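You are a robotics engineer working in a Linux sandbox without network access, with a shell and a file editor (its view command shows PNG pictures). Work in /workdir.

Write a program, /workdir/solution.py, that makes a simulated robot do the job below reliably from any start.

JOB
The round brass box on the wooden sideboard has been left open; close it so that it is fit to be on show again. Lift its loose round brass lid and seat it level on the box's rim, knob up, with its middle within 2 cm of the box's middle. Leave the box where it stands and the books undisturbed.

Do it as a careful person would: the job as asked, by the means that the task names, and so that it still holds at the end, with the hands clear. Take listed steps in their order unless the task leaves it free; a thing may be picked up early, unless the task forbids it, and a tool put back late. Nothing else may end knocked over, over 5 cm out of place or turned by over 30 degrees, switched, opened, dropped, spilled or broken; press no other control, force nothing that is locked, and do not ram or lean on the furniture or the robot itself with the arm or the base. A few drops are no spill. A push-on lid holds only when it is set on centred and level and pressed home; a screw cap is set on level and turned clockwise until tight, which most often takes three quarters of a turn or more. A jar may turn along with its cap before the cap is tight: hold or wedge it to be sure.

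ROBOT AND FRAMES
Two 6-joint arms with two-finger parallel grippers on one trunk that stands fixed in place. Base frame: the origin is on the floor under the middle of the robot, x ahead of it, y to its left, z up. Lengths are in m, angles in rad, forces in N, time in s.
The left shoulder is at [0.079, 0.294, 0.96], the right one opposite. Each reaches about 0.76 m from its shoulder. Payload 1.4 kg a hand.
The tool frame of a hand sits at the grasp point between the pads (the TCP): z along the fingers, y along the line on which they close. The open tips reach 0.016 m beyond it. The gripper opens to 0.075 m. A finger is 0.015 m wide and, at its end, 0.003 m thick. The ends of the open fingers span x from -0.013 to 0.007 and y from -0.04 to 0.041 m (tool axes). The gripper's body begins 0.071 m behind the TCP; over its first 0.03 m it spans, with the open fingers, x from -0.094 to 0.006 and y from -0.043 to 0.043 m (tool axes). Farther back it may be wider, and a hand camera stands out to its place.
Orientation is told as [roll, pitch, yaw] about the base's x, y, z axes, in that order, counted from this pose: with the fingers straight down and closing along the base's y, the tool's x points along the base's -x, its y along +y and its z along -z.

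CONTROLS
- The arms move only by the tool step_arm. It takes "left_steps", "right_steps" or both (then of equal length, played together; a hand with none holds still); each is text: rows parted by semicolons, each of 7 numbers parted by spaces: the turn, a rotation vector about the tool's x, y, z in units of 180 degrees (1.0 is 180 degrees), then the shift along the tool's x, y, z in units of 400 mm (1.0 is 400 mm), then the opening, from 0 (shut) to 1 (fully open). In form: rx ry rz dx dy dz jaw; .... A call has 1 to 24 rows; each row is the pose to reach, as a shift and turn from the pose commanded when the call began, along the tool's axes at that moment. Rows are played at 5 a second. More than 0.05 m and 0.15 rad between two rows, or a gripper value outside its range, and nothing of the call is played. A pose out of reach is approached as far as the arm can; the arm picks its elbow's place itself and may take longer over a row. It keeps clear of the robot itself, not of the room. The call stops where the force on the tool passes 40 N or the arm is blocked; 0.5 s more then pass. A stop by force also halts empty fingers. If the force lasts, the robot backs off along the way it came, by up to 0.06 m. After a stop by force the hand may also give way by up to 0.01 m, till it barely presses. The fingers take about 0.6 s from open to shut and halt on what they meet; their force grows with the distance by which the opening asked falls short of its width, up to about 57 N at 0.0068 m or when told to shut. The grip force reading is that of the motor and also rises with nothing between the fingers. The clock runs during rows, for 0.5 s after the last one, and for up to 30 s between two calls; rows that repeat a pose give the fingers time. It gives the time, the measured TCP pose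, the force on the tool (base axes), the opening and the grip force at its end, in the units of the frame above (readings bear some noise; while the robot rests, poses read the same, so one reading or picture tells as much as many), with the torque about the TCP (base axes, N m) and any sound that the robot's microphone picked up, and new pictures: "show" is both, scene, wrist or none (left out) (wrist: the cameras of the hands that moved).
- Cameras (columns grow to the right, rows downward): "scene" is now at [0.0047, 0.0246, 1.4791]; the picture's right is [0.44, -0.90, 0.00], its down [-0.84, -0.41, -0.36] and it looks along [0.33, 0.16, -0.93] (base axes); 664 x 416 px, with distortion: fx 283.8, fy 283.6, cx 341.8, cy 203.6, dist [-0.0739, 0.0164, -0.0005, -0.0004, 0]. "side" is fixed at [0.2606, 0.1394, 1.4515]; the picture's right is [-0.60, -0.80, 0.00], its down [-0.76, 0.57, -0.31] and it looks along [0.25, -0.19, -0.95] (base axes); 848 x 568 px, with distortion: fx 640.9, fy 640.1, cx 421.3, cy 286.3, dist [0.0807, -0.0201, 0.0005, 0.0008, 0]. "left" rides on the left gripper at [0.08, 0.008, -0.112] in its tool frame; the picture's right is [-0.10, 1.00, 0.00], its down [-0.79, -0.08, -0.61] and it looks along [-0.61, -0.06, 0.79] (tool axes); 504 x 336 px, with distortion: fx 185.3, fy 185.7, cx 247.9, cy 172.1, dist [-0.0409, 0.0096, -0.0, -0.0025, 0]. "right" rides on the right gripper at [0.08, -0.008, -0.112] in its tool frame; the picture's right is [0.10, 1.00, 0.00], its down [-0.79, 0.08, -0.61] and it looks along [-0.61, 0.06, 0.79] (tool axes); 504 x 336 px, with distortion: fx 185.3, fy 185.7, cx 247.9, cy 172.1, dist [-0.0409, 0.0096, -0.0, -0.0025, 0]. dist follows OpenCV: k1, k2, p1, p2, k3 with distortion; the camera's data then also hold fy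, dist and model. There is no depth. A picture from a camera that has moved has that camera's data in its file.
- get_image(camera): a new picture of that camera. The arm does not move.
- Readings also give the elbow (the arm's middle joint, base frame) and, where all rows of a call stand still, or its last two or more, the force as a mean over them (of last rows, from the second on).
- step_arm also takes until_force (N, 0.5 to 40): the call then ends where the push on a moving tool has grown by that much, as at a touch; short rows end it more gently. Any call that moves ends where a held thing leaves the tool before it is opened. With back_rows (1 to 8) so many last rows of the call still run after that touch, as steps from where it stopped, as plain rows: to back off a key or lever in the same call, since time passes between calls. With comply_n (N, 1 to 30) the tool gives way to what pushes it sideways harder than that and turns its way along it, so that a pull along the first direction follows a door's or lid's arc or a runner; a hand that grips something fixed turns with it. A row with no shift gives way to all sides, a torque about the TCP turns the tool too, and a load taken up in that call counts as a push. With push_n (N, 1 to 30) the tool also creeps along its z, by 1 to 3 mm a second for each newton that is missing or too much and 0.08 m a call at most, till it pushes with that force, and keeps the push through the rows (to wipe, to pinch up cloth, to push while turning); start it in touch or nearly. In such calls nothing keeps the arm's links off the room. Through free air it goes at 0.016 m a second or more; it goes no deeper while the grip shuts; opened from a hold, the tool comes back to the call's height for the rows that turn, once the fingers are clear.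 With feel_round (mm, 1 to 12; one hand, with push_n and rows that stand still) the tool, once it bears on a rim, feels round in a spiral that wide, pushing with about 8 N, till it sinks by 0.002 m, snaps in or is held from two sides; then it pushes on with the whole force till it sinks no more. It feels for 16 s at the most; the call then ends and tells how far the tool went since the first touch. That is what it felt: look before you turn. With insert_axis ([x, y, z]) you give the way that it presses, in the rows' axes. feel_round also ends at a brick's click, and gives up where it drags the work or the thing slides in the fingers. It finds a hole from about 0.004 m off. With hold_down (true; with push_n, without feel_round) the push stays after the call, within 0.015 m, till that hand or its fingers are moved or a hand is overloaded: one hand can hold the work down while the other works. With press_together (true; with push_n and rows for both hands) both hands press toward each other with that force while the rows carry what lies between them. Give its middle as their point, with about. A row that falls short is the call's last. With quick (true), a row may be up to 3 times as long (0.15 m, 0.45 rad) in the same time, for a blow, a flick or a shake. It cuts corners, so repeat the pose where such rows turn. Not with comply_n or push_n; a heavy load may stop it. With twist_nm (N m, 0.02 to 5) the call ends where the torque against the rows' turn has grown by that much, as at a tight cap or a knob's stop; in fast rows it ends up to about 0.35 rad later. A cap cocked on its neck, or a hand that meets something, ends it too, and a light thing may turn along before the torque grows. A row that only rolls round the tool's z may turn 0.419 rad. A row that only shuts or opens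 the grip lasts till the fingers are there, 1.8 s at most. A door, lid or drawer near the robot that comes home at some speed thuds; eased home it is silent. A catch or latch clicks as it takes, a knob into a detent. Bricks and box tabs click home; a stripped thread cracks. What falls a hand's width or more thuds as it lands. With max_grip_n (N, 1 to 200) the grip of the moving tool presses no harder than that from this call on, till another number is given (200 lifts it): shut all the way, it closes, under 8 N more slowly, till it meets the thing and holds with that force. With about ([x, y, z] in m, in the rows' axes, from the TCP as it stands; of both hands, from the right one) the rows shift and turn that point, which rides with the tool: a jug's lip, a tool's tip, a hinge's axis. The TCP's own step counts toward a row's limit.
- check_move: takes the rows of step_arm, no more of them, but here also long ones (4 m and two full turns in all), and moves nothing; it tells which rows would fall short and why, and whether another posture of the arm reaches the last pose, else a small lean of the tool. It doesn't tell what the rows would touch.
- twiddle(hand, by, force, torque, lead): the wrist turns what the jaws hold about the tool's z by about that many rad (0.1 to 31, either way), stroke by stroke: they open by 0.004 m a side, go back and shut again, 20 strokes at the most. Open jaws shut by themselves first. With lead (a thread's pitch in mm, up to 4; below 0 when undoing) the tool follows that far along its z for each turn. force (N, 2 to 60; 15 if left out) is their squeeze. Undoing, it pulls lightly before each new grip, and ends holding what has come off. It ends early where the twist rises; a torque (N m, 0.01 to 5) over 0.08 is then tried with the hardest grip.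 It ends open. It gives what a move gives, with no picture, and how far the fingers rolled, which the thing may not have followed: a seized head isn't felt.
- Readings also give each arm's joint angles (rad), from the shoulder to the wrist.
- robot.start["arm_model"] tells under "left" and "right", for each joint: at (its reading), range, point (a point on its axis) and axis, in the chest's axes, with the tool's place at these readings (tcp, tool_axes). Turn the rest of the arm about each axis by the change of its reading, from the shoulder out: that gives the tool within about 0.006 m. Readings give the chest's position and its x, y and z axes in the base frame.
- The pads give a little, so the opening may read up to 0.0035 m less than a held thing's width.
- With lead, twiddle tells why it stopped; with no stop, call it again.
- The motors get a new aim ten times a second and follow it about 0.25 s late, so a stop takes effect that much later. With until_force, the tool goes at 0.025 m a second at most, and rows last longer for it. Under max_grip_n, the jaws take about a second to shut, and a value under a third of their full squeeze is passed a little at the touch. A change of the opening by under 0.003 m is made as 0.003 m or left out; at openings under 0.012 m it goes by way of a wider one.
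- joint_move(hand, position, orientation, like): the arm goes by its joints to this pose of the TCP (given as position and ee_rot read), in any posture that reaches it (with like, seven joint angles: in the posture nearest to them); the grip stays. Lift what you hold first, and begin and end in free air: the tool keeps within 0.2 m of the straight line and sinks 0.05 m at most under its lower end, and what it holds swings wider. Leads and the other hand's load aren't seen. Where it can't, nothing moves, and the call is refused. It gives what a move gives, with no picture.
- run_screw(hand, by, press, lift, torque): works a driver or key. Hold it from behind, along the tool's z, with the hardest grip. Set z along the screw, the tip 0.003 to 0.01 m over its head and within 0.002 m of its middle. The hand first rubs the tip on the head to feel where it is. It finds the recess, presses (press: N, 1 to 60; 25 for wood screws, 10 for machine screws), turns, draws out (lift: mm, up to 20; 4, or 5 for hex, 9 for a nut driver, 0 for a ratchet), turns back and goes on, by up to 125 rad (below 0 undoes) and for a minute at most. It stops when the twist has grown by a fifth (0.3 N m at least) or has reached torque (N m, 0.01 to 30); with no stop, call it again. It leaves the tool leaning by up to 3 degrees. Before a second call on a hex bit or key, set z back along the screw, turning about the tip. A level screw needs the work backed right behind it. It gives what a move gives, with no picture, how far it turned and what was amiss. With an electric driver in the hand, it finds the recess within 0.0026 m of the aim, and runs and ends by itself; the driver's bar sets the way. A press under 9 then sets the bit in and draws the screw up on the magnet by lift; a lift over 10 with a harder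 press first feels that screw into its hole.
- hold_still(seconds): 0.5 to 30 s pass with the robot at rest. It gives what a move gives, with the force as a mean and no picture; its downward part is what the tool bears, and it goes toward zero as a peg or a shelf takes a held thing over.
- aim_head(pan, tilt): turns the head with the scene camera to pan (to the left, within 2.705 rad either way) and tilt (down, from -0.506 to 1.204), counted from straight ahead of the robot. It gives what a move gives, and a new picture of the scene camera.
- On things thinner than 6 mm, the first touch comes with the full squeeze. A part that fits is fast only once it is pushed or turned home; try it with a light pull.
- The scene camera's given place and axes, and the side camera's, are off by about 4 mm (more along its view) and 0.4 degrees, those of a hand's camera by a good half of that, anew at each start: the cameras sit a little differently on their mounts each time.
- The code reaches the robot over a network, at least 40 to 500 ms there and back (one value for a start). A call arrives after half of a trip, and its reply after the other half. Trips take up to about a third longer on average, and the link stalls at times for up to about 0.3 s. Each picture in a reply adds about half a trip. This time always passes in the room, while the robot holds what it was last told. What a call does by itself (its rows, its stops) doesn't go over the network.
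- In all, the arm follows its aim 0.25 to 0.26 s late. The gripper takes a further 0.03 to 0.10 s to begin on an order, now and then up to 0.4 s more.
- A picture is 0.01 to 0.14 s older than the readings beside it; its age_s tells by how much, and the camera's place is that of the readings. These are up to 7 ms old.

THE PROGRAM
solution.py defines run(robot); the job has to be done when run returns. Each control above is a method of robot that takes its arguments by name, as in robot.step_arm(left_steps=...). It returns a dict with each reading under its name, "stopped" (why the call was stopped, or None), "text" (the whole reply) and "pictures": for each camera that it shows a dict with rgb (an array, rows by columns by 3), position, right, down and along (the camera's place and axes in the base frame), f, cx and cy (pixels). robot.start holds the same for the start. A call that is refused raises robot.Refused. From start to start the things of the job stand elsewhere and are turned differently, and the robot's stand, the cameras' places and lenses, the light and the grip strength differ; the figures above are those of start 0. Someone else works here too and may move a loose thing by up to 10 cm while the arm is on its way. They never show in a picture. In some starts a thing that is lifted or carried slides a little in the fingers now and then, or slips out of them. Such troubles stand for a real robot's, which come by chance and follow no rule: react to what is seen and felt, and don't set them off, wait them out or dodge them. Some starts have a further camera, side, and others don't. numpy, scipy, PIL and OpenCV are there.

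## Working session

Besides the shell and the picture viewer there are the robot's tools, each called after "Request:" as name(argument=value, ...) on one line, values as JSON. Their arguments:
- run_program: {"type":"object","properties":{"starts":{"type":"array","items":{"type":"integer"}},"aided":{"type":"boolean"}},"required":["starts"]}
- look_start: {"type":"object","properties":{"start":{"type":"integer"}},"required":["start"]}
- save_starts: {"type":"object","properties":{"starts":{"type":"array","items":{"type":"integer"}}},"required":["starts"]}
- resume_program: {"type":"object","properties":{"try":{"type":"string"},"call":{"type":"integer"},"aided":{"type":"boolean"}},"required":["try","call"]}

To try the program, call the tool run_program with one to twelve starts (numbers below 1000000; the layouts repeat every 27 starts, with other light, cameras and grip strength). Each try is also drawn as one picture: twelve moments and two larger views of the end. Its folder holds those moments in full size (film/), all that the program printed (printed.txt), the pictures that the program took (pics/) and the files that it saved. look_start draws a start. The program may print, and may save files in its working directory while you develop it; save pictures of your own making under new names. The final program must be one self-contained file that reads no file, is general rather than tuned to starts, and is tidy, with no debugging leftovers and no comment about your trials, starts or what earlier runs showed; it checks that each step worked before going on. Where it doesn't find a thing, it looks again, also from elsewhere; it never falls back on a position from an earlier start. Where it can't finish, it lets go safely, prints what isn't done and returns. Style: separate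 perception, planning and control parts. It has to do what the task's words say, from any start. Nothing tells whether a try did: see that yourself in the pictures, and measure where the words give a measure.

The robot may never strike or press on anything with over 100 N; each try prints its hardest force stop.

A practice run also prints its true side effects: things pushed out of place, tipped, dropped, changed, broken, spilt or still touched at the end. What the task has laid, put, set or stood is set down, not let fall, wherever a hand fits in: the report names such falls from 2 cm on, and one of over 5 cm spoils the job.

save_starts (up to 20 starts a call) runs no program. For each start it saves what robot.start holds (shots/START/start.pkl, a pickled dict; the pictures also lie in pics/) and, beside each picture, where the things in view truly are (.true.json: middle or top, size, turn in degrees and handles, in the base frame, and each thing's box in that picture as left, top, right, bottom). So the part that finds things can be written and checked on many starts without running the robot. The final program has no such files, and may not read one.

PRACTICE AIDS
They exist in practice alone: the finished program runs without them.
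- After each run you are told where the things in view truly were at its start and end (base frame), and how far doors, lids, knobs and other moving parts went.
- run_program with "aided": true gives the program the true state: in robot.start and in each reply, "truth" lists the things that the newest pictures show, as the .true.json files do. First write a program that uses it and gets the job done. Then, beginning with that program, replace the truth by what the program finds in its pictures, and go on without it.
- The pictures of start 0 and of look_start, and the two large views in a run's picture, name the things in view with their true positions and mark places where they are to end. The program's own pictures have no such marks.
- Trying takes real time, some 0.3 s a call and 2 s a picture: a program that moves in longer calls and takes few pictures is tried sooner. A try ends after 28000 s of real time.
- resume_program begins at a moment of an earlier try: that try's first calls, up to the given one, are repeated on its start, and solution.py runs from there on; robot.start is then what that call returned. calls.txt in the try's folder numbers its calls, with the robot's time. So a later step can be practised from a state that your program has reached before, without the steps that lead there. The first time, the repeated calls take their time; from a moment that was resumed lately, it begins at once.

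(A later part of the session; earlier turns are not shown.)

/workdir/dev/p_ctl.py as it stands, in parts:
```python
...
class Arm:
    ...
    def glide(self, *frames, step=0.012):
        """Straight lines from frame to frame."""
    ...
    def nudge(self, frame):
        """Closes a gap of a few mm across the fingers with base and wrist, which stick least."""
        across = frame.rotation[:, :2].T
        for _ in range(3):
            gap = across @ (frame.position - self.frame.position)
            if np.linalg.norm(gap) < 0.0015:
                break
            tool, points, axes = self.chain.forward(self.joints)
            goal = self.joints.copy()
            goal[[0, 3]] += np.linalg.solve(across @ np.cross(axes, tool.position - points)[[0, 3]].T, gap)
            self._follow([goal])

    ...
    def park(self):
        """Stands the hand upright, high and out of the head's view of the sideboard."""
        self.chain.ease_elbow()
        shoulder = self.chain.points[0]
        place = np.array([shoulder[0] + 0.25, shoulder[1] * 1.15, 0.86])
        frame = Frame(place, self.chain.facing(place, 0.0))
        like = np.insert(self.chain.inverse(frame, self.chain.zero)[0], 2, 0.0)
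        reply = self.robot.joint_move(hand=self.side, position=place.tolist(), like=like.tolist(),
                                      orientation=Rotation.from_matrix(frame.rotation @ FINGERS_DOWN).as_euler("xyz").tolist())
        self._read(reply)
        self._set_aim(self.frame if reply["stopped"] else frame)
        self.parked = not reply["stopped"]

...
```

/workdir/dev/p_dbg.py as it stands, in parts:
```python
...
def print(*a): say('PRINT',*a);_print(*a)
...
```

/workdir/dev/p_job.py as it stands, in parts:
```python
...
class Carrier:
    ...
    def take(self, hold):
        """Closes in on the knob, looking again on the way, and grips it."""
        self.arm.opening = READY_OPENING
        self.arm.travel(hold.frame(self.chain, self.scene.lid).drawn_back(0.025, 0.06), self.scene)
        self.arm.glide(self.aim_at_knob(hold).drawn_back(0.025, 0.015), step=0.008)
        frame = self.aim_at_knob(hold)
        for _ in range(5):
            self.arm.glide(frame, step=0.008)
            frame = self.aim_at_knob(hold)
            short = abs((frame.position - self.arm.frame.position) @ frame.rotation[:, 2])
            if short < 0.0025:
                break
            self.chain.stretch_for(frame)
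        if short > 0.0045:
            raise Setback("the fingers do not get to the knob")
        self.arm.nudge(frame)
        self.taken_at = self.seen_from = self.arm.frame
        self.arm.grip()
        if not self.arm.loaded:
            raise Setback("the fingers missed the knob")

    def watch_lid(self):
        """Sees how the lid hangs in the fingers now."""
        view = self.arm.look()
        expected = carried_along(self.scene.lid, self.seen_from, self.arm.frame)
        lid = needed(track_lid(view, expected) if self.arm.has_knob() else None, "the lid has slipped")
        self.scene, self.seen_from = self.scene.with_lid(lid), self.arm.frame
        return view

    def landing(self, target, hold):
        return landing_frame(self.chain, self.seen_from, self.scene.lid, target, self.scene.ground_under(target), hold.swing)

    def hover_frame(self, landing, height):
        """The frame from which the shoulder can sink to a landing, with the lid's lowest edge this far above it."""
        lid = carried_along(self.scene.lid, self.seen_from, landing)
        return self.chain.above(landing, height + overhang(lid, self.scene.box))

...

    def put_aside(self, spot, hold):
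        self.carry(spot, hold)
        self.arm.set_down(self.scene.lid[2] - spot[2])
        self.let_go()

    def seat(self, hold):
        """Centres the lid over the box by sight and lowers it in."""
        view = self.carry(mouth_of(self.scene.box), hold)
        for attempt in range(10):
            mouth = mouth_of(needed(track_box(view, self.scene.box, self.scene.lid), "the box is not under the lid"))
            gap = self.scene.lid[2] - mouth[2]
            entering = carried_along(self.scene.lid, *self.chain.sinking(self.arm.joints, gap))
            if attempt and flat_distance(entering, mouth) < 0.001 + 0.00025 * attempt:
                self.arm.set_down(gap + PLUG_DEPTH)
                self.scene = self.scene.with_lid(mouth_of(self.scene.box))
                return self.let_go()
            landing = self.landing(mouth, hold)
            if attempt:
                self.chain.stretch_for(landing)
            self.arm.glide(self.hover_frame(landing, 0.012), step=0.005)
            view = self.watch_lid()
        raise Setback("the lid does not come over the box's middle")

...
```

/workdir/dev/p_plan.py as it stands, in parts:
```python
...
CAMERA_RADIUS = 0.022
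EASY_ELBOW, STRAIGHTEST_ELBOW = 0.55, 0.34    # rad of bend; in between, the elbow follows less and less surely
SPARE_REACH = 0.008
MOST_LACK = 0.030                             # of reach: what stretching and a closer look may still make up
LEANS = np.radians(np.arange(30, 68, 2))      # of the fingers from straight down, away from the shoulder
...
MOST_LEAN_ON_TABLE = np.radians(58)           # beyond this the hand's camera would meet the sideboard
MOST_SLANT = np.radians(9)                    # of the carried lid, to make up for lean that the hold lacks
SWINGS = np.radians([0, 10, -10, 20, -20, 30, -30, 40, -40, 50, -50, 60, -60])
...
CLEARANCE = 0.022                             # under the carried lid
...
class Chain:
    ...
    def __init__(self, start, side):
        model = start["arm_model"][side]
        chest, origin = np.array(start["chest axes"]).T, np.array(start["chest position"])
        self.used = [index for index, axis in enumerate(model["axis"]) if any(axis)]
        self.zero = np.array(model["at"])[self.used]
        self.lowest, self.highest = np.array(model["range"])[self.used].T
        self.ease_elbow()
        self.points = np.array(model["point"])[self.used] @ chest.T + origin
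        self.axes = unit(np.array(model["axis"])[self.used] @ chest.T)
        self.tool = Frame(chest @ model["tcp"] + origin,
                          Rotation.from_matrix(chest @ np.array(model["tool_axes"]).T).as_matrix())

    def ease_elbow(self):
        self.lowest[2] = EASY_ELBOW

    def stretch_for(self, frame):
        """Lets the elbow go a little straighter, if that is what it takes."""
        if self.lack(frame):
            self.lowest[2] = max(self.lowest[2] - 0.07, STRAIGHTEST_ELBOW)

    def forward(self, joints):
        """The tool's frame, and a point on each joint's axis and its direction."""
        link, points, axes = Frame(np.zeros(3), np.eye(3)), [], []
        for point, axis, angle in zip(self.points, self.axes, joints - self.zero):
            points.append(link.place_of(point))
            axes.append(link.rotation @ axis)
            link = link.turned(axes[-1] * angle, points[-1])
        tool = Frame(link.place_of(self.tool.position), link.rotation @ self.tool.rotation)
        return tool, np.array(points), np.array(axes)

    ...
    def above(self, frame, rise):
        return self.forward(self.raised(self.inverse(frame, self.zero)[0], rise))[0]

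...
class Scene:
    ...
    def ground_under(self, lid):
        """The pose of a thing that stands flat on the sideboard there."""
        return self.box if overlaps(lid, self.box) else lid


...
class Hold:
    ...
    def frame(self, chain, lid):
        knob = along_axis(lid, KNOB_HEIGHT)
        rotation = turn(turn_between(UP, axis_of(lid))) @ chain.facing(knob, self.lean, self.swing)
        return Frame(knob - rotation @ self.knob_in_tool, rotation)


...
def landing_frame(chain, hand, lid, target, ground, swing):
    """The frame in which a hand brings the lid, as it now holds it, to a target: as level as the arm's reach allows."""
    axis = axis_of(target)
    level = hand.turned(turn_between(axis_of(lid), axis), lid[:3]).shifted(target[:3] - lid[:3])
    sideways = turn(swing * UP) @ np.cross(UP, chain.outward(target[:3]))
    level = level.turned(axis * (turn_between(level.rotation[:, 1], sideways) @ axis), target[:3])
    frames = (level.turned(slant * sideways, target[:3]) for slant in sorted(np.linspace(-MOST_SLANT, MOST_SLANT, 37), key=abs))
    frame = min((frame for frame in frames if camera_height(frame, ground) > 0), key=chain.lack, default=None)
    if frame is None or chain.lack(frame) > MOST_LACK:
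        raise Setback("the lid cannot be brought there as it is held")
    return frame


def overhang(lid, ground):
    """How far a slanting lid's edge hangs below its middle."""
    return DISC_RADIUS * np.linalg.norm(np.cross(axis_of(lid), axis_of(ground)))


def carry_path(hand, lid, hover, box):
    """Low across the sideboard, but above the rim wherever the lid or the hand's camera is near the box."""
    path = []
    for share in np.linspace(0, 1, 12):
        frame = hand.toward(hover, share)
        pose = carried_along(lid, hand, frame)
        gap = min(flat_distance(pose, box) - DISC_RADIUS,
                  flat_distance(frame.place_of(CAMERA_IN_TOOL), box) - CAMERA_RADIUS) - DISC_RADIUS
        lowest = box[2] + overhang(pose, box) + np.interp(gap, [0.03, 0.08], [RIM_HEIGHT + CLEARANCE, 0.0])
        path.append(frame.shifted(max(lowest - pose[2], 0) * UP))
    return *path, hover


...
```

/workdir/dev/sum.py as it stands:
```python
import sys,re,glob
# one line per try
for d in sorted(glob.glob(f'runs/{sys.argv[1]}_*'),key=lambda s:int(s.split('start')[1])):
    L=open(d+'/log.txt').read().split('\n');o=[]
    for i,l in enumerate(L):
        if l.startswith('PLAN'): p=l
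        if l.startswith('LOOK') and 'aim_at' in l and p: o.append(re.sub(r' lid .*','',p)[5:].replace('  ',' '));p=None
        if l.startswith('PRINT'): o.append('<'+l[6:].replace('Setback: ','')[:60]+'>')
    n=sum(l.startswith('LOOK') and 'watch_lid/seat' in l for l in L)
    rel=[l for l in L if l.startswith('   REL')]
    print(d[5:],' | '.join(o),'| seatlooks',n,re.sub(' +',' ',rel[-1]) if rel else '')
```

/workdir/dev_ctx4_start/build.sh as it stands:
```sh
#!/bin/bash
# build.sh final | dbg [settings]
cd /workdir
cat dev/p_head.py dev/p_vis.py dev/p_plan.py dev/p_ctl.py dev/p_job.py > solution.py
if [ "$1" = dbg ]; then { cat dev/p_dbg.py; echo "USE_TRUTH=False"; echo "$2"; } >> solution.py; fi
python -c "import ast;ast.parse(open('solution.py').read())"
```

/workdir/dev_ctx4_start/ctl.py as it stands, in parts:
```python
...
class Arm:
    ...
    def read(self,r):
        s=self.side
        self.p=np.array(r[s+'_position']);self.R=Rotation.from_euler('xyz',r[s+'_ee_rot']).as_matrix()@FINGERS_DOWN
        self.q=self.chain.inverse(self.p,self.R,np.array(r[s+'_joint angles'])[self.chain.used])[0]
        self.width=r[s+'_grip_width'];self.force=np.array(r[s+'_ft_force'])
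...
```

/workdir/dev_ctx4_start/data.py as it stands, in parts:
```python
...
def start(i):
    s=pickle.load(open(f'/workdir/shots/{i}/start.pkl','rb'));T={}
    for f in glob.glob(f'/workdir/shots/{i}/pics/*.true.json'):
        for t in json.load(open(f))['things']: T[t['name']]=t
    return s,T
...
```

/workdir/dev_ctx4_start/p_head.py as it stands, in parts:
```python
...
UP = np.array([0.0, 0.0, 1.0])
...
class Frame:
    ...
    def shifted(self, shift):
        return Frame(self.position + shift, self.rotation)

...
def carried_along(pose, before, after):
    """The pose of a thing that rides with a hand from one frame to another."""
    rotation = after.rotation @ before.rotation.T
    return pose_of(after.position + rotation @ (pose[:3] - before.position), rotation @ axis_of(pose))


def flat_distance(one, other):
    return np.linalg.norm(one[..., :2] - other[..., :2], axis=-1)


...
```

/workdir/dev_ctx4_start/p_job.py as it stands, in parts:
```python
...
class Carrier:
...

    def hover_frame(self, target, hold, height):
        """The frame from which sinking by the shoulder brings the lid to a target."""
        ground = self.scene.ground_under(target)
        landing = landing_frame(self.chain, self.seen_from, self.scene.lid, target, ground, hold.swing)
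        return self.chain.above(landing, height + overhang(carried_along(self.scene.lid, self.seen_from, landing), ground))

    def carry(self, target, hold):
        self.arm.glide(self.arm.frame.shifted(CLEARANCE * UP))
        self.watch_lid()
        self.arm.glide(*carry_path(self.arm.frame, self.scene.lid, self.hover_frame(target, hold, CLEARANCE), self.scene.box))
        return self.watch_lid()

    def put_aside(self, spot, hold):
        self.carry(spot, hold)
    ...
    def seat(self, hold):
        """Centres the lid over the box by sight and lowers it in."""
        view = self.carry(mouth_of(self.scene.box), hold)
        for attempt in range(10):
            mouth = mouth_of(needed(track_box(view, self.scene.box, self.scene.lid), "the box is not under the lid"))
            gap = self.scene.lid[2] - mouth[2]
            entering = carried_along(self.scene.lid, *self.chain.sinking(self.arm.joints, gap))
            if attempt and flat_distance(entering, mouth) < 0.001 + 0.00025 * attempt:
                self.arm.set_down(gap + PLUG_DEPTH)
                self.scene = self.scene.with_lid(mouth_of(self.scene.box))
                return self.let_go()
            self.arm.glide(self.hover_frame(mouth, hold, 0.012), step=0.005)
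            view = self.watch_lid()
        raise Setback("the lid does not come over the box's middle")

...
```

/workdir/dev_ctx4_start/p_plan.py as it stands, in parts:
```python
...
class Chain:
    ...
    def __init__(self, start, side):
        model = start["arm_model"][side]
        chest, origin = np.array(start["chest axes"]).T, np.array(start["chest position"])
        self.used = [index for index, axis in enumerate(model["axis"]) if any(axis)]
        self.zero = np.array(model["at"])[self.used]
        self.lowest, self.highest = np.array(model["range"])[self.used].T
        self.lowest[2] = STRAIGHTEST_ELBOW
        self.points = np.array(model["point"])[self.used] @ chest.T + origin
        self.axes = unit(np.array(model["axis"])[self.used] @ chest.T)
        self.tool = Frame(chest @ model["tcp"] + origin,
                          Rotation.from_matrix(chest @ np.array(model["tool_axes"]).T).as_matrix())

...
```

Request:
run_program(starts=[25,19,6,11], aided=true)

```text
start 25: the program ran to its end; ended at 138 s after 78 calls; force stops 0; side effects: none; picture: runs/021_start25/film.png
truly, at the start (base frame, m): brass lid middle [0.556, 0.154, 0.58], turned -24.0 degrees; round brass box middle [0.709, -0.029, 0.582], turned -62.0 degrees; Paper book middle [0.349, 0.419, 0.626], turned -48.0 degrees; Quiet Rooms book middle [0.384, 0.412, 0.601], turned -39.0 degrees; Ferns book middle [0.345, 0.444, 0.651], turned -43.0 degrees; Stone book middle [0.398, 0.412, 0.574], turned -45.0 degrees; far top sideboard drawer middle [0.401, 0.32, 0.426], slid to 0.0 (shut 0.0, open 0.3)
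truly, at the end (base frame, m): brass lid middle [0.709, -0.03, 0.62], turned -50.0 degrees; round brass box middle [0.709, -0.029, 0.582], turned -62.0 degrees; Ferns book middle [0.345, 0.444, 0.651], turned -43.0 degrees; Paper book middle [0.349, 0.419, 0.626], turned -48.0 degrees; Quiet Rooms book middle [0.384, 0.412, 0.601], turned -39.0 degrees; Stone book middle [0.398, 0.412, 0.574], turned -45.0 degrees; far top sideboard drawer middle [0.401, 0.32, 0.426], slid to 0.0 (shut 0.0, open 0.3)
truly, parts that move: far top sideboard drawer slides from 0 (shut) to 300 (open) mm: 0 at the start, 0 to 0 on the way, 0 at the end; near top sideboard drawer slides from 0 (shut) to 300 (open) mm: 0 at the start, 0 to 0 on the way, 0 at the end; near middle sideboard drawer slides from 0 (shut) to 300 (open) mm: 0 at the start, 0 to 0 on the way, 0 at the end; far middle sideboard drawer slides from 0 (shut) to 300 (open) mm: 0 at the start, 0 to 0 on the way, 0 at the end
Setback: the lid has moved.
The box is closed.

start 19: the program ran to its end; ended at 164 s after 90 calls; force stops 0; side effects: none; picture: runs/021_start19/film.png
truly, at the start (base frame, m): brass lid middle [0.728, 0.176, 0.58], turned -160.0 degrees; round brass box middle [0.658, -0.116, 0.582], turned -70.0 degrees; Ferns book middle [0.409, 0.367, 0.651], turned -43.0 degrees; short blue vase middle [0.143, 0.708, 0.707], turned 45.0 degrees; Paper book middle [0.413, 0.342, 0.626], turned -48.0 degrees; Quiet Rooms book middle [0.448, 0.335, 0.601], turned -39.0 degrees; Stone book middle [0.463, 0.335, 0.574], turned -45.0 degrees; tall blue vase middle [-0.001, 0.663, 0.757], turned 45.0 degrees
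truly, at the end (base frame, m): brass lid middle [0.66, -0.115, 0.62], turned 151.0 degrees; round brass box middle [0.658, -0.116, 0.582], turned -70.0 degrees; Ferns book middle [0.409, 0.367, 0.651], turned -43.0 degrees; Paper book middle [0.413, 0.342, 0.626], turned -48.0 degrees; Quiet Rooms book middle [0.448, 0.335, 0.601], turned -39.0 degrees; Stone book middle [0.463, 0.335, 0.574], turned -45.0 degrees; short blue vase middle [0.143, 0.708, 0.707], turned 45.0 degrees
truly, parts that move: far top sideboard drawer slides from 0 (shut) to 300 (open) mm: 0 at the start, 0 to 0 on the way, 0 at the end; near top sideboard drawer slides from 0 (shut) to 300 (open) mm: 0 at the start, 0 to 0 on the way, 0 at the end; near middle sideboard drawer slides from 0 (shut) to 300 (open) mm: 0 at the start, 0 to 0 on the way, 0 at the end; far middle sideboard drawer slides from 0 (shut) to 300 (open) mm: 0 at the start, 0 to 0 on the way, 0 at the end
Setback: right arm: stopped in row 7 (right hand): the held thing left the tool; the commanded pose is now the measured one.
The box is closed.

start 6: the program ran to its end; ended at 108 s after 62 calls; force stops 0; side effects: none; picture: runs/021_start6/film.png
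truly, at the start (base frame, m): brass lid middle [0.649, 0.156, 0.58], turned -137.0 degrees; round brass box middle [0.711, -0.078, 0.582], turned 131.0 degrees; Quiet Rooms book middle [0.351, 0.378, 0.601], turned -39.0 degrees; Paper book middle [0.315, 0.385, 0.626], turned -48.0 degrees; Ferns book middle [0.312, 0.409, 0.651], turned -43.0 degrees; Stone book middle [0.365, 0.378, 0.574], turned -45.0 degrees; far top sideboard drawer middle [0.437, 0.285, 0.426], slid to 0.0 (shut 0.0, open 0.3)
truly, at the end (base frame, m): brass lid middle [0.705, -0.08, 0.62], turned -166.0 degrees; round brass box middle [0.708, -0.079, 0.582], turned 132.0 degrees; Ferns book middle [0.312, 0.409, 0.651], turned -43.0 degrees; Paper book middle [0.315, 0.385, 0.626], turned -48.0 degrees; Quiet Rooms book middle [0.351, 0.378, 0.601], turned -39.0 degrees; Stone book middle [0.365, 0.378, 0.574], turned -45.0 degrees
truly, parts that move: far top sideboard drawer slides from 0 (shut) to 300 (open) mm: 0 at the start, 0 to 0 on the way, 0 at the end; near top sideboard drawer slides from 0 (shut) to 300 (open) mm: 0 at the start, 0 to 0 on the way, 0 at the end; near middle sideboard drawer slides from 0 (shut) to 300 (open) mm: 0 at the start, 0 to 0 on the way, 0 at the end; far middle sideboard drawer slides from 0 (shut) to 300 (open) mm: 0 at the start, 0 to 0 on the way, 0 at the end
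The box is closed.

start 11: the program ran to its end; ended at 110 s after 62 calls; force stops 0; side effects: none; picture: runs/021_start11/film.png
truly, at the start (base frame, m): brass lid middle [0.576, 0.146, 0.58], turned 135.0 degrees; round brass box middle [0.687, -0.034, 0.582], turned 136.0 degrees; Ferns book middle [0.345, 0.373, 0.651], turned -43.0 degrees; Paper book middle [0.349, 0.349, 0.626], turned -48.0 degrees; Quiet Rooms book middle [0.384, 0.341, 0.601], turned -39.0 degrees; Stone book middle [0.398, 0.341, 0.574], turned -45.0 degrees; far top sideboard drawer middle [0.401, 0.249, 0.426], slid to 0.0 (shut 0.0, open 0.3)
truly, at the end (base frame, m): brass lid middle [0.688, -0.033, 0.62], turned 110.0 degrees; round brass box middle [0.687, -0.034, 0.582], turned 136.0 degrees; Ferns book middle [0.345, 0.373, 0.651], turned -43.0 degrees; Paper book middle [0.349, 0.349, 0.626], turned -48.0 degrees; Quiet Rooms book middle [0.384, 0.341, 0.601], turned -39.0 degrees; Stone book middle [0.398, 0.341, 0.574], turned -45.0 degrees
truly, parts that move: far top sideboard drawer slides from 0 (shut) to 300 (open) mm: 0 at the start, 0 to 0 on the way, 0 at the end; near top sideboard drawer slides from 0 (shut) to 300 (open) mm: 0 at the start, 0 to 0 on the way, 0 at the end; far middle sideboard drawer slides from 0 (shut) to 300 (open) mm: 0 at the start, 0 to 0 on the way, 0 at the end; near middle sideboard drawer slides from 0 (shut) to 300 (open) mm: 0 at the start, 0 to 0 on the way, 0 at the end
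The box is closed.
```

```bash
cd /workdir; python dev/sum.py 021; python dev/lg.py 021_start25 7 30| cut -c1-190; python dev/lg.py 021_start19 | grep -v "inspect L3[0-9].*|.*box m.*e\[[^|]*$" | cut -c1-190
```

```text
021_start6 left take 38/0/0 leave 38/0/0 [548.7 121.2] | right take 58/0/0 leave 58/0/10  | <The box is closed.> | seatlooks 3  REL [-1.4 -1.3 -0.9] slant [-0.1 -0. ]
021_start11 left take 30/20/0 leave 30/20/0 [544.3 114. ] | right take 54/0/0 leave 54/0/2  | <The box is closed.> | seatlooks 2  REL [ 1.3 1.7 -0.9] slant [ 0.2 -0.1]
021_start19 left take 58/10/11 leave 58/0/0 [523.6 19.7] | right take 38/0/0 leave 38/0/1  | <right arm: stopped in row 7 (right hand): the held thing lef> | right take 38/0/0 leave 38/0/1  | <The box is closed.> | seatlooks 1  REL [ 2.7 1.3 -0.1] slant [-0.3 -0.2]
021_start25 left take 30/0/0 leave 30/0/0 [550.5 136.7] | <the lid has moved.> | left take 30/0/0 leave 30/0/0 [551.6 135.3] | right take 58/0/0 leave 58/0/12  | <The box is closed.> | seatlooks 2  REL [ 0.8 -0.7 -0.4] slant [-0.1 -0.3]
#7 aim_at_knob/take L32.4/1.17 T[618 172 559.5] t0 | lid m0.84 s[-2.9 -1.2] dg[-3.4 -4.9 0.4]
#8 aim_at_knob/take L32.7/0.99 T[618 172 559.5] t0 | lid m0.71 s[-3 -1] dg[-2 -1.8 0 ]
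#9 watch_lid/carry/put_aside L31.9/1.04 T[616 173 580.5] t0 | lid m0.72 s[-2.8 -1.2] dg[-0.1 1.5 0.1]
#10 watch_lid/carry/put_aside L34.9/1.45 T[565 137 586.5] t3 | lid m0.73 s[-5 2.2] dg[-0.3 -1.8 -2 ]
SURVEY lid [555.9 152 559.1] [0.3 -0.5] box [712.9 -18.9 560.2] true lid [550 141 559.5] 0
PLAN right take 58/0/0 leave 58/0/21 lid [555.9 152 559.1] box [712.9 -18.9 560.2]
#11 inspect L37.8/1.11 T[550 141 559.5] t0 | box m0.79 s[-5.1 0.7] dg[10 -0.7 21.4] e[13.9 9.3 22.1]
#12 inspect L37.6/1.40 T[550 141 559.5] t0 | lid m0.85 s[-5.3 -1.3] dg[-3.8 10.7 2.6] e[12 20.9 23.6]
PLAN right take 58/0/0 leave 58/0/12 lid [562 161.9 583.1] box [722.9 -19.7 581.6]
#13 aim_at_knob/take L62.3/1.26 T[550 141 559.5] t0 | lid m0.85 s[-5.3 -2.4] dg[-11.4 -1.6 -0 ]
#14 aim_at_knob/take L63.0/1.20 T[550 141 559.5] t0 | lid m0.80 s[-5 -2.2] dg[-4.1 -0.3 1.2]
#15 aim_at_knob/take L63.3/0.97 T[550 141 559.5] t0 | lid m0.60 s[-4.9 -2.2] dg[-2.1 -0.2 -1.2]
#16 watch_lid/carry/seat L62.8/1.06 T[549 138 578.5] t1 | lid m0.66 s[-4.9 -1.8] dg[-0.1 -1.6 -0.4]
#17 watch_lid/carry/seat L68.3/0.57 T[17 3 34] t6 | lid m0.48 s[-12.5 -2.3] dg[1.8 0.5 4.1] | box m0.85 s[-5.4 -0.1] dg[-2.5 1.6 -1 ] REL [16.2 4 37.4] slant [-7.2 -2.2]
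#18 watch_lid/seat L66.6/0.55 T[10 2 21] t3 | lid m0.67 s[-8.7 -1.5] dg[-1.3 -1.1 -4 ] | box m0.75 s[-5.2 -0.1] dg[-2.7 2.4 -1.5] REL [8.9 1.6 22.2] slant [-3.5 -1.5]
#19 watch_lid/seat L66.1/0.55 T[8 2 19] t3 | lid m0.72 s[-8.2 -1.4] dg[-0.1 -0.1 0 ] | box m0.70 s[-5.2 -0 ] dg[-3.7 4.6 -1.3] REL [6.9 1.8 19.3] slant [-3 -1.3]
#20 inspect L38.4/1.02 T[0 -1 0] t0 | lid m0.83 s[-5.3 0.6] dg[4.6 -2.6 -3.6] e[14.7 8.2 21.9] | box m0.95 s[-5.2 0.9] dg[3.6 -2 0.2] e[17.5 7.3 22.4] REL [0.8 -0.7 -0.4] slant [-0.1 -0.3]
PRINT The box is closed.

SURVEY lid [722.9 178 560.3] [0.1 -0.3] box [653 -114.6 560.5] true lid [728 176 559.5] 0
PLAN left take 58/10/5 leave 58/0/0 [512.9 38 ] lid [722.9 178 560.3] box [653 -114.6 560.5]
#1 inspect L38.1/1.30 T[728 176 559.5] t0 | lid m0.88 s[-4 0.2] dg[7.2 10.2 -1.4] e[15.6 -6.3 17.9]
PLAN left take 58/10/11 leave 58/0/0 [523.6 19.7] lid [743.6 169.7 577.4] box [666.4 -133.1 579 ]
#2 aim_at_knob/take L61.7/1.08 T[728 176 559.5] t0 | lid m0.83 s[-4.5 0 ] dg[-7.8 -0.3 -0.4]
#3 aim_at_knob/take L62.3/1.03 T[728 176 559.5] t0 | lid m0.76 s[-4.4 0 ] dg[-3.4 0.2 0.6]
#4 aim_at_knob/take L62.3/0.70 T[728 176 559.5] t0 | lid m0.64 s[-4.4 -0 ] dg[0.5 2.6 -1.3]
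#5 watch_lid/carry/put_aside L63.5/0.85 T[723 175 573.5] t1 | lid m0.68 s[-3.3 -0.2] dg[-0.8 -2.8 0.3]
#6 watch_lid/carry/put_aside L66.2/1.76 T[540 21 583.5] t2 | lid m0.65 s[-6.2 1.5] dg[0 0.2 0 ]
SURVEY lid [522.2 28.5 560.2] [0.5 -0.4] box [652.9 -114.6 560.5] true lid [528 27 559.5] 0
PLAN right take 36/0/0 leave 36/0/0 lid [522.2 28.5 560.2] box [652.9 -114.6 560.5]
#8 inspect L34.7/1.91 T[528 27 559.5] t0 | lid m0.79 s[0.3 -0.9] dg[-1.6 5.8 0.8] e[1 8.7 -0.6]
PLAN right take 38/0/0 leave 38/0/1 lid [529 35.7 558.9] box [661.3 -113.2 558.4]
#9 aim_at_knob/take L38.0/1.44 T[528 27 559.5] t0 | lid m0.92 s[-0.1 -1.1] dg[1.6 -2 0.3]
#10 aim_at_knob/take L38.6/1.37 T[528 27 559.5] t0 | lid m0.77 s[0.1 -1 ] dg[1.6 -2.3 0.4]
#11 aim_at_knob/take L39.0/1.17 T[528 27 559.5] t0 | lid m0.74 s[-0.2 -1 ] dg[0.2 -0.3 0.1]
#12 watch_lid/carry/seat L37.5/1.22 T[524 23 577.5] t1 | lid m0.77 s[0.7 -0.4] dg[-0 -0.5 -0.3]
PRINT Setback: right arm: stopped in row 7 (right hand): the held thing left the tool; the commanded pose is now the measured one.
SURVEY lid [520.6 23.9 560.3] [0.6 -0.5] box [652.9 -114.6 560.5] true lid [526 22 559.5] 0
PLAN right take 36/0/0 leave 36/0/0 lid [520.6 23.9 560.3] box [652.9 -114.6 560.5]
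#14 inspect L34.4/1.92 T[526 22 559.5] t0 | lid m0.81 s[0.3 -0.8] dg[-0.7 3.7 0.2] e[1.8 9.6 -1 ]
PLAN right take 38/0/0 leave 38/0/1 lid [527.8 31.6 558.5] box [660.8 -110.7 558.6]
#15 aim_at_knob/take L38.2/1.46 T[526 22 559.5] t0 | lid m0.92 s[-0.1 -1.1] dg[2.7 -4.2 0.4]
#16 aim_at_knob/take L38.6/1.40 T[526 22 559.5] t0 | lid m0.77 s[-0 -1] dg[0.1 -0.4 0.4]
#17 aim_at_knob/take L39.1/1.21 T[527 23 559.5] t0 | lid m0.74 s[-0.2 -1 ] dg[-0.6 0.9 0.1]
#18 watch_lid/carry/seat L37.7/1.25 T[522 19 577.5] t1 | lid m0.74 s[0.6 -0.4] dg[0.9 -1.4 -0.2]
#19 watch_lid/carry/seat L39.9/0.64 T[9 10 26] t1 | lid m0.71 s[-1.9 -1 ] dg[0.2 -0 -0.4] | box m0.75 s[0.3 -0.4] dg[2.9 -6.7 0.9] REL [10.4 10.7 25.2] slant [-2.2 -0.6]
#20 watch_lid/seat L39.1/0.62 T[9 3 22] t0 | lid m0.73 s[-1.1 -0.6] dg[-0.1 -0.1 0.4] | box m0.74 s[0.1 -0.4] dg[2.8 -6.8 1.2] REL [9.9 3 21 ] slant [-1.2 -0.2]
PRINT The box is closed.
```

```bash
cd /workdir; python dev/lg.py 021_start6 9 30 m | cut -c1-190
```

```text
#9 aim_at_knob/take L54.1/1.34 T[548 124 559.5] t0 | lid m0.83 s[2.5 2 ] dg[4.6 5.9 2.6]
    r t72 n6 [-1.8 0.3 0.5] dq [2 172 -176 -9 -12 5] eq [3 -8 12 2 9 -2] el 1.18 w 0.053
#10 aim_at_knob/take L54.5/1.18 T[548 124 559.5] t0 | lid m0.85 s[2.9 2.2] dg[-0.5 4.3 1.3]
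    r t75 n5 [1.7 -0.2 0.7] dq [2 208 -360 153 -11 3] eq [0 5 -10 0 2 2] el 0.81 w 0.053
#11 aim_at_knob/take L54.7/0.81 T[548 124 559.5] t0 | lid m0.64 s[2.9 2.2] dg[1.5 2.5 1.7]
    r t78 n2 [0 -1.8 -1.2] dq [-1 -94 108 -14 1 0] eq [-3 5 -5 -1 -2 2] el 0.92 w 0.0201
#12 watch_lid/carry/seat L54.9/0.92 T[547 124 579.5] t0 | lid m0.64 s[2.9 2.1] dg[-0.9 -0.5 -0.3]
    r t86 n27 [0 0.1 1.4] dq [-388 85 -346 201 11 -15] eq [1 -5 3 5 3 -2] el 0.57 w 0.0201
#13 watch_lid/carry/seat L58.1/0.57 T[-2 -5 28] t3 | lid m0.67 s[0.1 1.1] dg[0.1 -0.3 -0 ] | box m0.75 s[3.6 1.4] dg[12.3 9.2 1.5] REL [0.6 -4.9 28.3] slant [-3.5 -0.3]
    r t88 n3 [-0.8 0.3 -1.6] dq [3 52 -8 -158 -12 11] eq [0 4 -12 18 1 2] el 0.55 w 0.0201
#14 watch_lid/seat L64.1/0.55 T[6 0 28] t9 | lid m0.63 s[-5.4 -1.9] dg[0.2 0.7 0.2] | box m0.64 s[3.6 1.1] dg[13.7 13.8 0.7] REL [10 1.2 27.2] slant [-9 -3.1]
    r t89 n1 [0.4 0.4 -0.1] dq [3 14 -13 -31 -3 -1] eq [1 5 -10 5 1 1] el 0.53 w 0.0201
#15 watch_lid/seat L65.8/0.53 T[8 2 30] t11 | lid m0.61 s[-6.9 -2.5] dg[-0.5 -0.4 -0.1] | box m0.60 s[3.6 1.1] dg[14.2 14.9 0.3] REL [12.7 3.2 29.6] slant [-10.5 -3.6]
    r t91 n1 [-7.3 -0.6 -15.7] dq [0 21 -49 37 -2 0] eq [0 39 -49 50 2 0] el 0.43 w 0.0201
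#16 watch_lid/seat L63.1/0.43 T[9 3 29] t10 | lid m0.61 s[-5 -1.8] dg[2.6 1 4 ] | box m0.68 s[4.7 1.5] dg[6.9 12.4 -10.1] REL [14.6 4.3 28.3] slant [-9.7 -3.4]
    r t94 n10 [12.1 -1 17.9] dq [0 44 0 0 0 0] eq [-2 -9 -9 -42 -3 -3] el 0.42 w 0.0201
    r t95 n2 [14.3 -0.4 21.6] dq [2 17 9 42 3 3] eq [0 -14 -10 -44 2 -1] el 0.42 w 0.0201
    r t101 n9 [-6.9 1.1 -7.9] dq [0 -507 707 -202 -3 -1] eq [0 -1 31 -18 -6 -1] el 1.19 w 0.0524
    r t104 n9 [1.6 -0.6 0.1] dq [-8 -242 176 511 11 0] eq [-1 1 4 -15 0 -3] el 1.36 w 0.0524
#17 inspect L38.6/1.36 T[-3 -1 0] t0 | lid m0.85 s[3.4 1.8] dg[-4.6 -1.6 -5.1] e[-2.3 -6.6 -21.8] | box m0.90 s[3.5 1.8] dg[-3.1 -0.1 -0.7] e[-6.4 -7.5 -20.9] REL [-1.4 -1.3 -0.9] slant [-0.
    r t107 n1 [-0.1 0.7 0.1] dq [1 0 -1 0 1 -1] eq [1 0 -1 3 -1 1] el 1.36 w 0.0524
PRINT The box is closed.
```

```bash
cd /workdir; for s in 25 52 79 6 11 29; do echo == $s; grep -E "^LOOK|^   box" runs/020_start$s/log.txt | paste - - | awk '{print}' | sed -E 's/.*lean ([0-9.]+).*box (m[0-9.]+).*slope (\[[^]]*\]).*err (\[[^]]*\])/\2 \3 \4/; s/ +/ /g' | tr '\n' ';' ; echo; done; python - <<'EOF'
import pickle,numpy as np
for k in (0,27,6,33):
    s=pickle.load(open(f'/workdir/shots/{k}/start.pkl','rb'));print(k,s['right_position'],s['right_ee_rot'],s['right_joint angles'],s['arm_model']['right']['range'][3])
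EOF
```

```text
== 25

== 52

== 79

== 6

== 11

== 29

0 [0.4261, -0.14, 0.7944] [0.009, 0.0, 0.002] [0.368, 0.81, 0.0, 1.44, 0.888, 1.562, 0.368] [0.03491, 3.05433]
27 [0.3723, -0.1295, 0.8575] [0.009, -0.002, 0.0] [0.443, 0.546, 0.0, 1.618, 0.97, 1.564, 0.442] [0.03491, 3.05433]
6 [0.3778, -0.1004, 0.8684] [0.001, 0.012, 0.003] [0.501, 0.618, 0.0, 1.464, 1.072, 1.564, 0.497] [0.03491, 3.05433]
33 [0.3639, -0.1506, 0.8683] [0.007, 0.003, 0.0] [0.403, 0.478, 0.0, 1.681, 0.983, 1.564, 0.403] [0.03491, 3.05433]grep: runs/020_start25/log.txt: No such file or directory
grep: runs/020_start52/log.txt: No such file or directory
grep: runs/020_start79/log.txt: No such file or directory
grep: runs/020_start6/log.txt: No such file or directory
grep: runs/020_start11/log.txt: No such file or directory
grep: runs/020_start29/log.txt: No such file or directory
```

```bash
cd /workdir; python - <<'EOF'
s=open('dev/p_plan.py').read()
s=s.replace("EASY_ELBOW, STRAIGHTEST_ELBOW = 0.55, 0.34    # rad of bend; in between, the elbow follows less and less surely\n","STRAIGHTEST_ELBOW = 0.52                      # rad of bend; a straighter arm gains little and follows badly\n")
s=s.replace("MOST_LACK = 0.030                             # of reach: what stretching and a closer look may still make up","MOST_LACK = 0.030                             # of reach: what a slant and a closer look may still make up")
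s=s.replace("        self.ease_elbow()\n","        self.lowest[2] = STRAIGHTEST_ELBOW\n")
a=s.index('    def ease_elbow');b=s.index('    def forward(')
s=s[:a]+s[b:]
s=s.replace("MOST_SLANT = np.radians(9) ","MOST_SLANT = np.radians(10)").replace("np.linspace(-MOST_SLANT, MOST_SLANT, 37)","np.linspace(-MOST_SLANT, MOST_SLANT, 41)")
open('dev/p_plan.py','w').write(s)
s=open('dev/p_ctl.py').read()
s=s.replace("        self.chain.ease_elbow()\n","")
open('dev/p_ctl.py','w').write(s)
s=open('dev/p_job.py').read()
s=s.replace("            self.chain.stretch_for(frame)\n","").replace("        for _ in range(5):\n            self.arm.glide(frame","        for _ in range(3):\n            self.arm.glide(frame")
s=s.replace('''            landing = self.landing(mouth, hold)
            if attempt:
                self.chain.stretch_for(landing)
            self.arm.glide(self.hover_frame(landing, 0.012), step=0.005)
''','''            self.arm.glide(self.hover_frame(mouth, hold, 0.012), step=0.005)
''')
a=s.index('    def landing(');b=s.index('    def put_aside')
s=s[:a]+'''    def hover_frame(self, target, hold, height):
        """The frame from which sinking by the shoulder brings the lid to a target."""
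        ground = self.scene.ground_under(target)
        landing = landing_frame(self.chain, self.seen_from, self.scene.lid, target, ground, hold.swing)
        return self.chain.above(landing, height + overhang(carried_along(self.scene.lid, self.seen_from, landing), ground))

    def carry(self, target, hold):
        self.arm.glide(self.arm.frame.shifted(CLEARANCE * UP))
        self.watch_lid()
        self.arm.glide(*carry_path(self.arm.frame, self.scene.lid, self.hover_frame(target, hold, CLEARANCE), self.scene.box))
        return self.watch_lid()

'''+s[b:]
s=s.replace("flat_distance(entering, mouth) < 0.001 + 0.00025 * attempt:","flat_distance(entering, mouth) < leeway(entering, mouth, attempt):")
open('dev/p_job.py','w').write(s)
s=open('dev/p_plan.py').read()
s=s.replace('''def carry_path(''','''def leeway(lid, box, corrections):
    """How far off the box's middle the lid may be lowered. A slanting plug dips in edge first and finds its own way."""
    return 0.001 + corrections * (0.00025 + 0.06 * overhang(lid, box))


def carry_path(''')
open('dev/p_plan.py','w').write(s)
EOF
dev/build.sh dbg "MOST_ROUNDS=5"
```

```text
(no output)
```

Request:
run_program(starts=[52,79,33,46], aided=true)

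```text
start 52: the program ran to its end; ended at 132 s after 72 calls; force stops 0; side effects: none; picture: runs/022_start52/film.png
truly, at the start (base frame, m): brass lid middle [0.556, 0.154, 0.58], turned -24.0 degrees; round brass box middle [0.709, -0.029, 0.582], turned -62.0 degrees; Paper book middle [0.349, 0.419, 0.626], turned -48.0 degrees; Quiet Rooms book middle [0.384, 0.412, 0.601], turned -39.0 degrees; Ferns book middle [0.345, 0.444, 0.651], turned -43.0 degrees; Stone book middle [0.398, 0.412, 0.574], turned -45.0 degrees; far top sideboard drawer middle [0.401, 0.32, 0.426], slid to 0.0 (shut 0.0, open 0.3)
truly, at the end (base frame, m): brass lid middle [0.709, -0.03, 0.62], turned -45.0 degrees; round brass box middle [0.709, -0.029, 0.582], turned -62.0 degrees; Ferns book middle [0.345, 0.444, 0.651], turned -43.0 degrees; Paper book middle [0.349, 0.419, 0.626], turned -48.0 degrees; Quiet Rooms book middle [0.384, 0.412, 0.601], turned -39.0 degrees; Stone book middle [0.398, 0.412, 0.574], turned -45.0 degrees; far top sideboard drawer middle [0.401, 0.32, 0.426], slid to 0.0 (shut 0.0, open 0.3)
truly, parts that move: far top sideboard drawer slides from 0 (shut) to 300 (open) mm: 0 at the start, 0 to 0 on the way, 0 at the end; near top sideboard drawer slides from 0 (shut) to 300 (open) mm: 0 at the start, 0 to 0 on the way, 0 at the end; near middle sideboard drawer slides from 0 (shut) to 300 (open) mm: 0 at the start, 0 to 0 on the way, 0 at the end; far middle sideboard drawer slides from 0 (shut) to 300 (open) mm: 0 at the start, 0 to 0 on the way, 0 at the end
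The box is closed.

start 79: the program ran to its end; ended at 59 s after 34 calls; force stops 0; side effects: none; picture: runs/022_start79/film.png
truly, at the start (base frame, m): brass lid middle [0.556, 0.154, 0.58], turned -24.0 degrees; round brass box middle [0.709, -0.029, 0.582], turned -62.0 degrees; Ferns book middle [0.345, 0.444, 0.651], turned -43.0 degrees; Paper book middle [0.349, 0.419, 0.626], turned -48.0 degrees; Quiet Rooms book middle [0.384, 0.412, 0.601], turned -39.0 degrees; Stone book middle [0.398, 0.412, 0.574], turned -45.0 degrees
truly, at the end (base frame, m): brass lid middle [0.712, -0.028, 0.62], turned -45.0 degrees; round brass box middle [0.709, -0.029, 0.582], turned -62.0 degrees; Ferns book middle [0.345, 0.444, 0.651], turned -43.0 degrees; Paper book middle [0.349, 0.419, 0.626], turned -48.0 degrees; Quiet Rooms book middle [0.384, 0.412, 0.601], turned -39.0 degrees; Stone book middle [0.398, 0.412, 0.574], turned -45.0 degrees; far top sideboard drawer middle [0.401, 0.32, 0.426], slid to 0.0 (shut 0.0, open 0.3)
truly, parts that move: far top sideboard drawer slides from 0 (shut) to 300 (open) mm: 0 at the start, 0 to 0 on the way, 0 at the end; near top sideboard drawer slides from 0 (shut) to 300 (open) mm: 0 at the start, 0 to 0 on the way, 0 at the end; near middle sideboard drawer slides from 0 (shut) to 300 (open) mm: 0 at the start, 0 to 0 on the way, 0 at the end; far middle sideboard drawer slides from 0 (shut) to 300 (open) mm: 0 at the start, 0 to 0 on the way, 0 at the end
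The box is closed.

start 33: the program ran to its end; ended at 107 s after 62 calls; force stops 0; side effects: none; picture: runs/022_start33/film.png
truly, at the start (base frame, m): brass lid middle [0.649, 0.155, 0.58], turned -137.0 degrees; round brass box middle [0.711, -0.078, 0.582], turned 131.0 degrees; Paper book middle [0.315, 0.385, 0.626], turned -48.0 degrees; Quiet Rooms book middle [0.351, 0.378, 0.601], turned -39.0 degrees; Ferns book middle [0.312, 0.409, 0.651], turned -43.0 degrees; Stone book middle [0.365, 0.378, 0.574], turned -45.0 degrees; far top sideboard drawer middle [0.437, 0.284, 0.426], slid to 0.0 (shut 0.0, open 0.3)
truly, at the end (base frame, m): brass lid middle [0.713, -0.076, 0.623], turned -154.0 degrees; round brass box middle [0.711, -0.078, 0.582], turned 131.0 degrees; Ferns book middle [0.312, 0.409, 0.651], turned -43.0 degrees; Paper book middle [0.315, 0.385, 0.626], turned -48.0 degrees; Quiet Rooms book middle [0.351, 0.378, 0.601], turned -39.0 degrees; Stone book middle [0.365, 0.378, 0.574], turned -45.0 degrees
truly, parts that move: far top sideboard drawer slides from 0 (shut) to 300 (open) mm: 0 at the start, 0 to 0 on the way, 0 at the end; near top sideboard drawer slides from 0 (shut) to 300 (open) mm: 0 at the start, 0 to 0 on the way, 0 at the end; near middle sideboard drawer slides from 0 (shut) to 300 (open) mm: 0 at the start, 0 to 0 on the way, 0 at the end; far middle sideboard drawer slides from 0 (shut) to 300 (open) mm: 0 at the start, 0 to 0 on the way, 0 at the end
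The box is closed.

start 46: the program ran to its end; ended at 116 s after 61 calls; force stops 0; side effects: none; picture: runs/022_start46/film.png
truly, at the start (base frame, m): brass lid middle [0.728, 0.176, 0.58], turned -160.0 degrees; round brass box middle [0.658, -0.116, 0.582], turned -70.0 degrees; Ferns book middle [0.409, 0.367, 0.651], turned -43.0 degrees; Paper book middle [0.413, 0.342, 0.626], turned -48.0 degrees; Quiet Rooms book middle [0.448, 0.335, 0.601], turned -39.0 degrees; Stone book middle [0.463, 0.335, 0.574], turned -45.0 degrees
truly, at the end (base frame, m): brass lid middle [0.658, -0.117, 0.62], turned 151.0 degrees; round brass box middle [0.658, -0.116, 0.582], turned -70.0 degrees; Ferns book middle [0.409, 0.367, 0.651], turned -43.0 degrees; Paper book middle [0.413, 0.342, 0.626], turned -48.0 degrees; Quiet Rooms book middle [0.448, 0.335, 0.601], turned -39.0 degrees; Stone book middle [0.463, 0.335, 0.574], turned -45.0 degrees; short blue vase middle [0.143, 0.708, 0.707], turned 45.0 degrees
truly, parts that move: far top sideboard drawer slides from 0 (shut) to 300 (open) mm: 0 at the start, 0 to 0 on the way, 0 at the end; near top sideboard drawer slides from 0 (shut) to 300 (open) mm: 0 at the start, 0 to 0 on the way, 0 at the end; near middle sideboard drawer slides from 0 (shut) to 300 (open) mm: 0 at the start, 0 to 0 on the way, 0 at the end; far middle sideboard drawer slides from 0 (shut) to 300 (open) mm: 0 at the start, 0 to 0 on the way, 0 at the end
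The box is closed.
```

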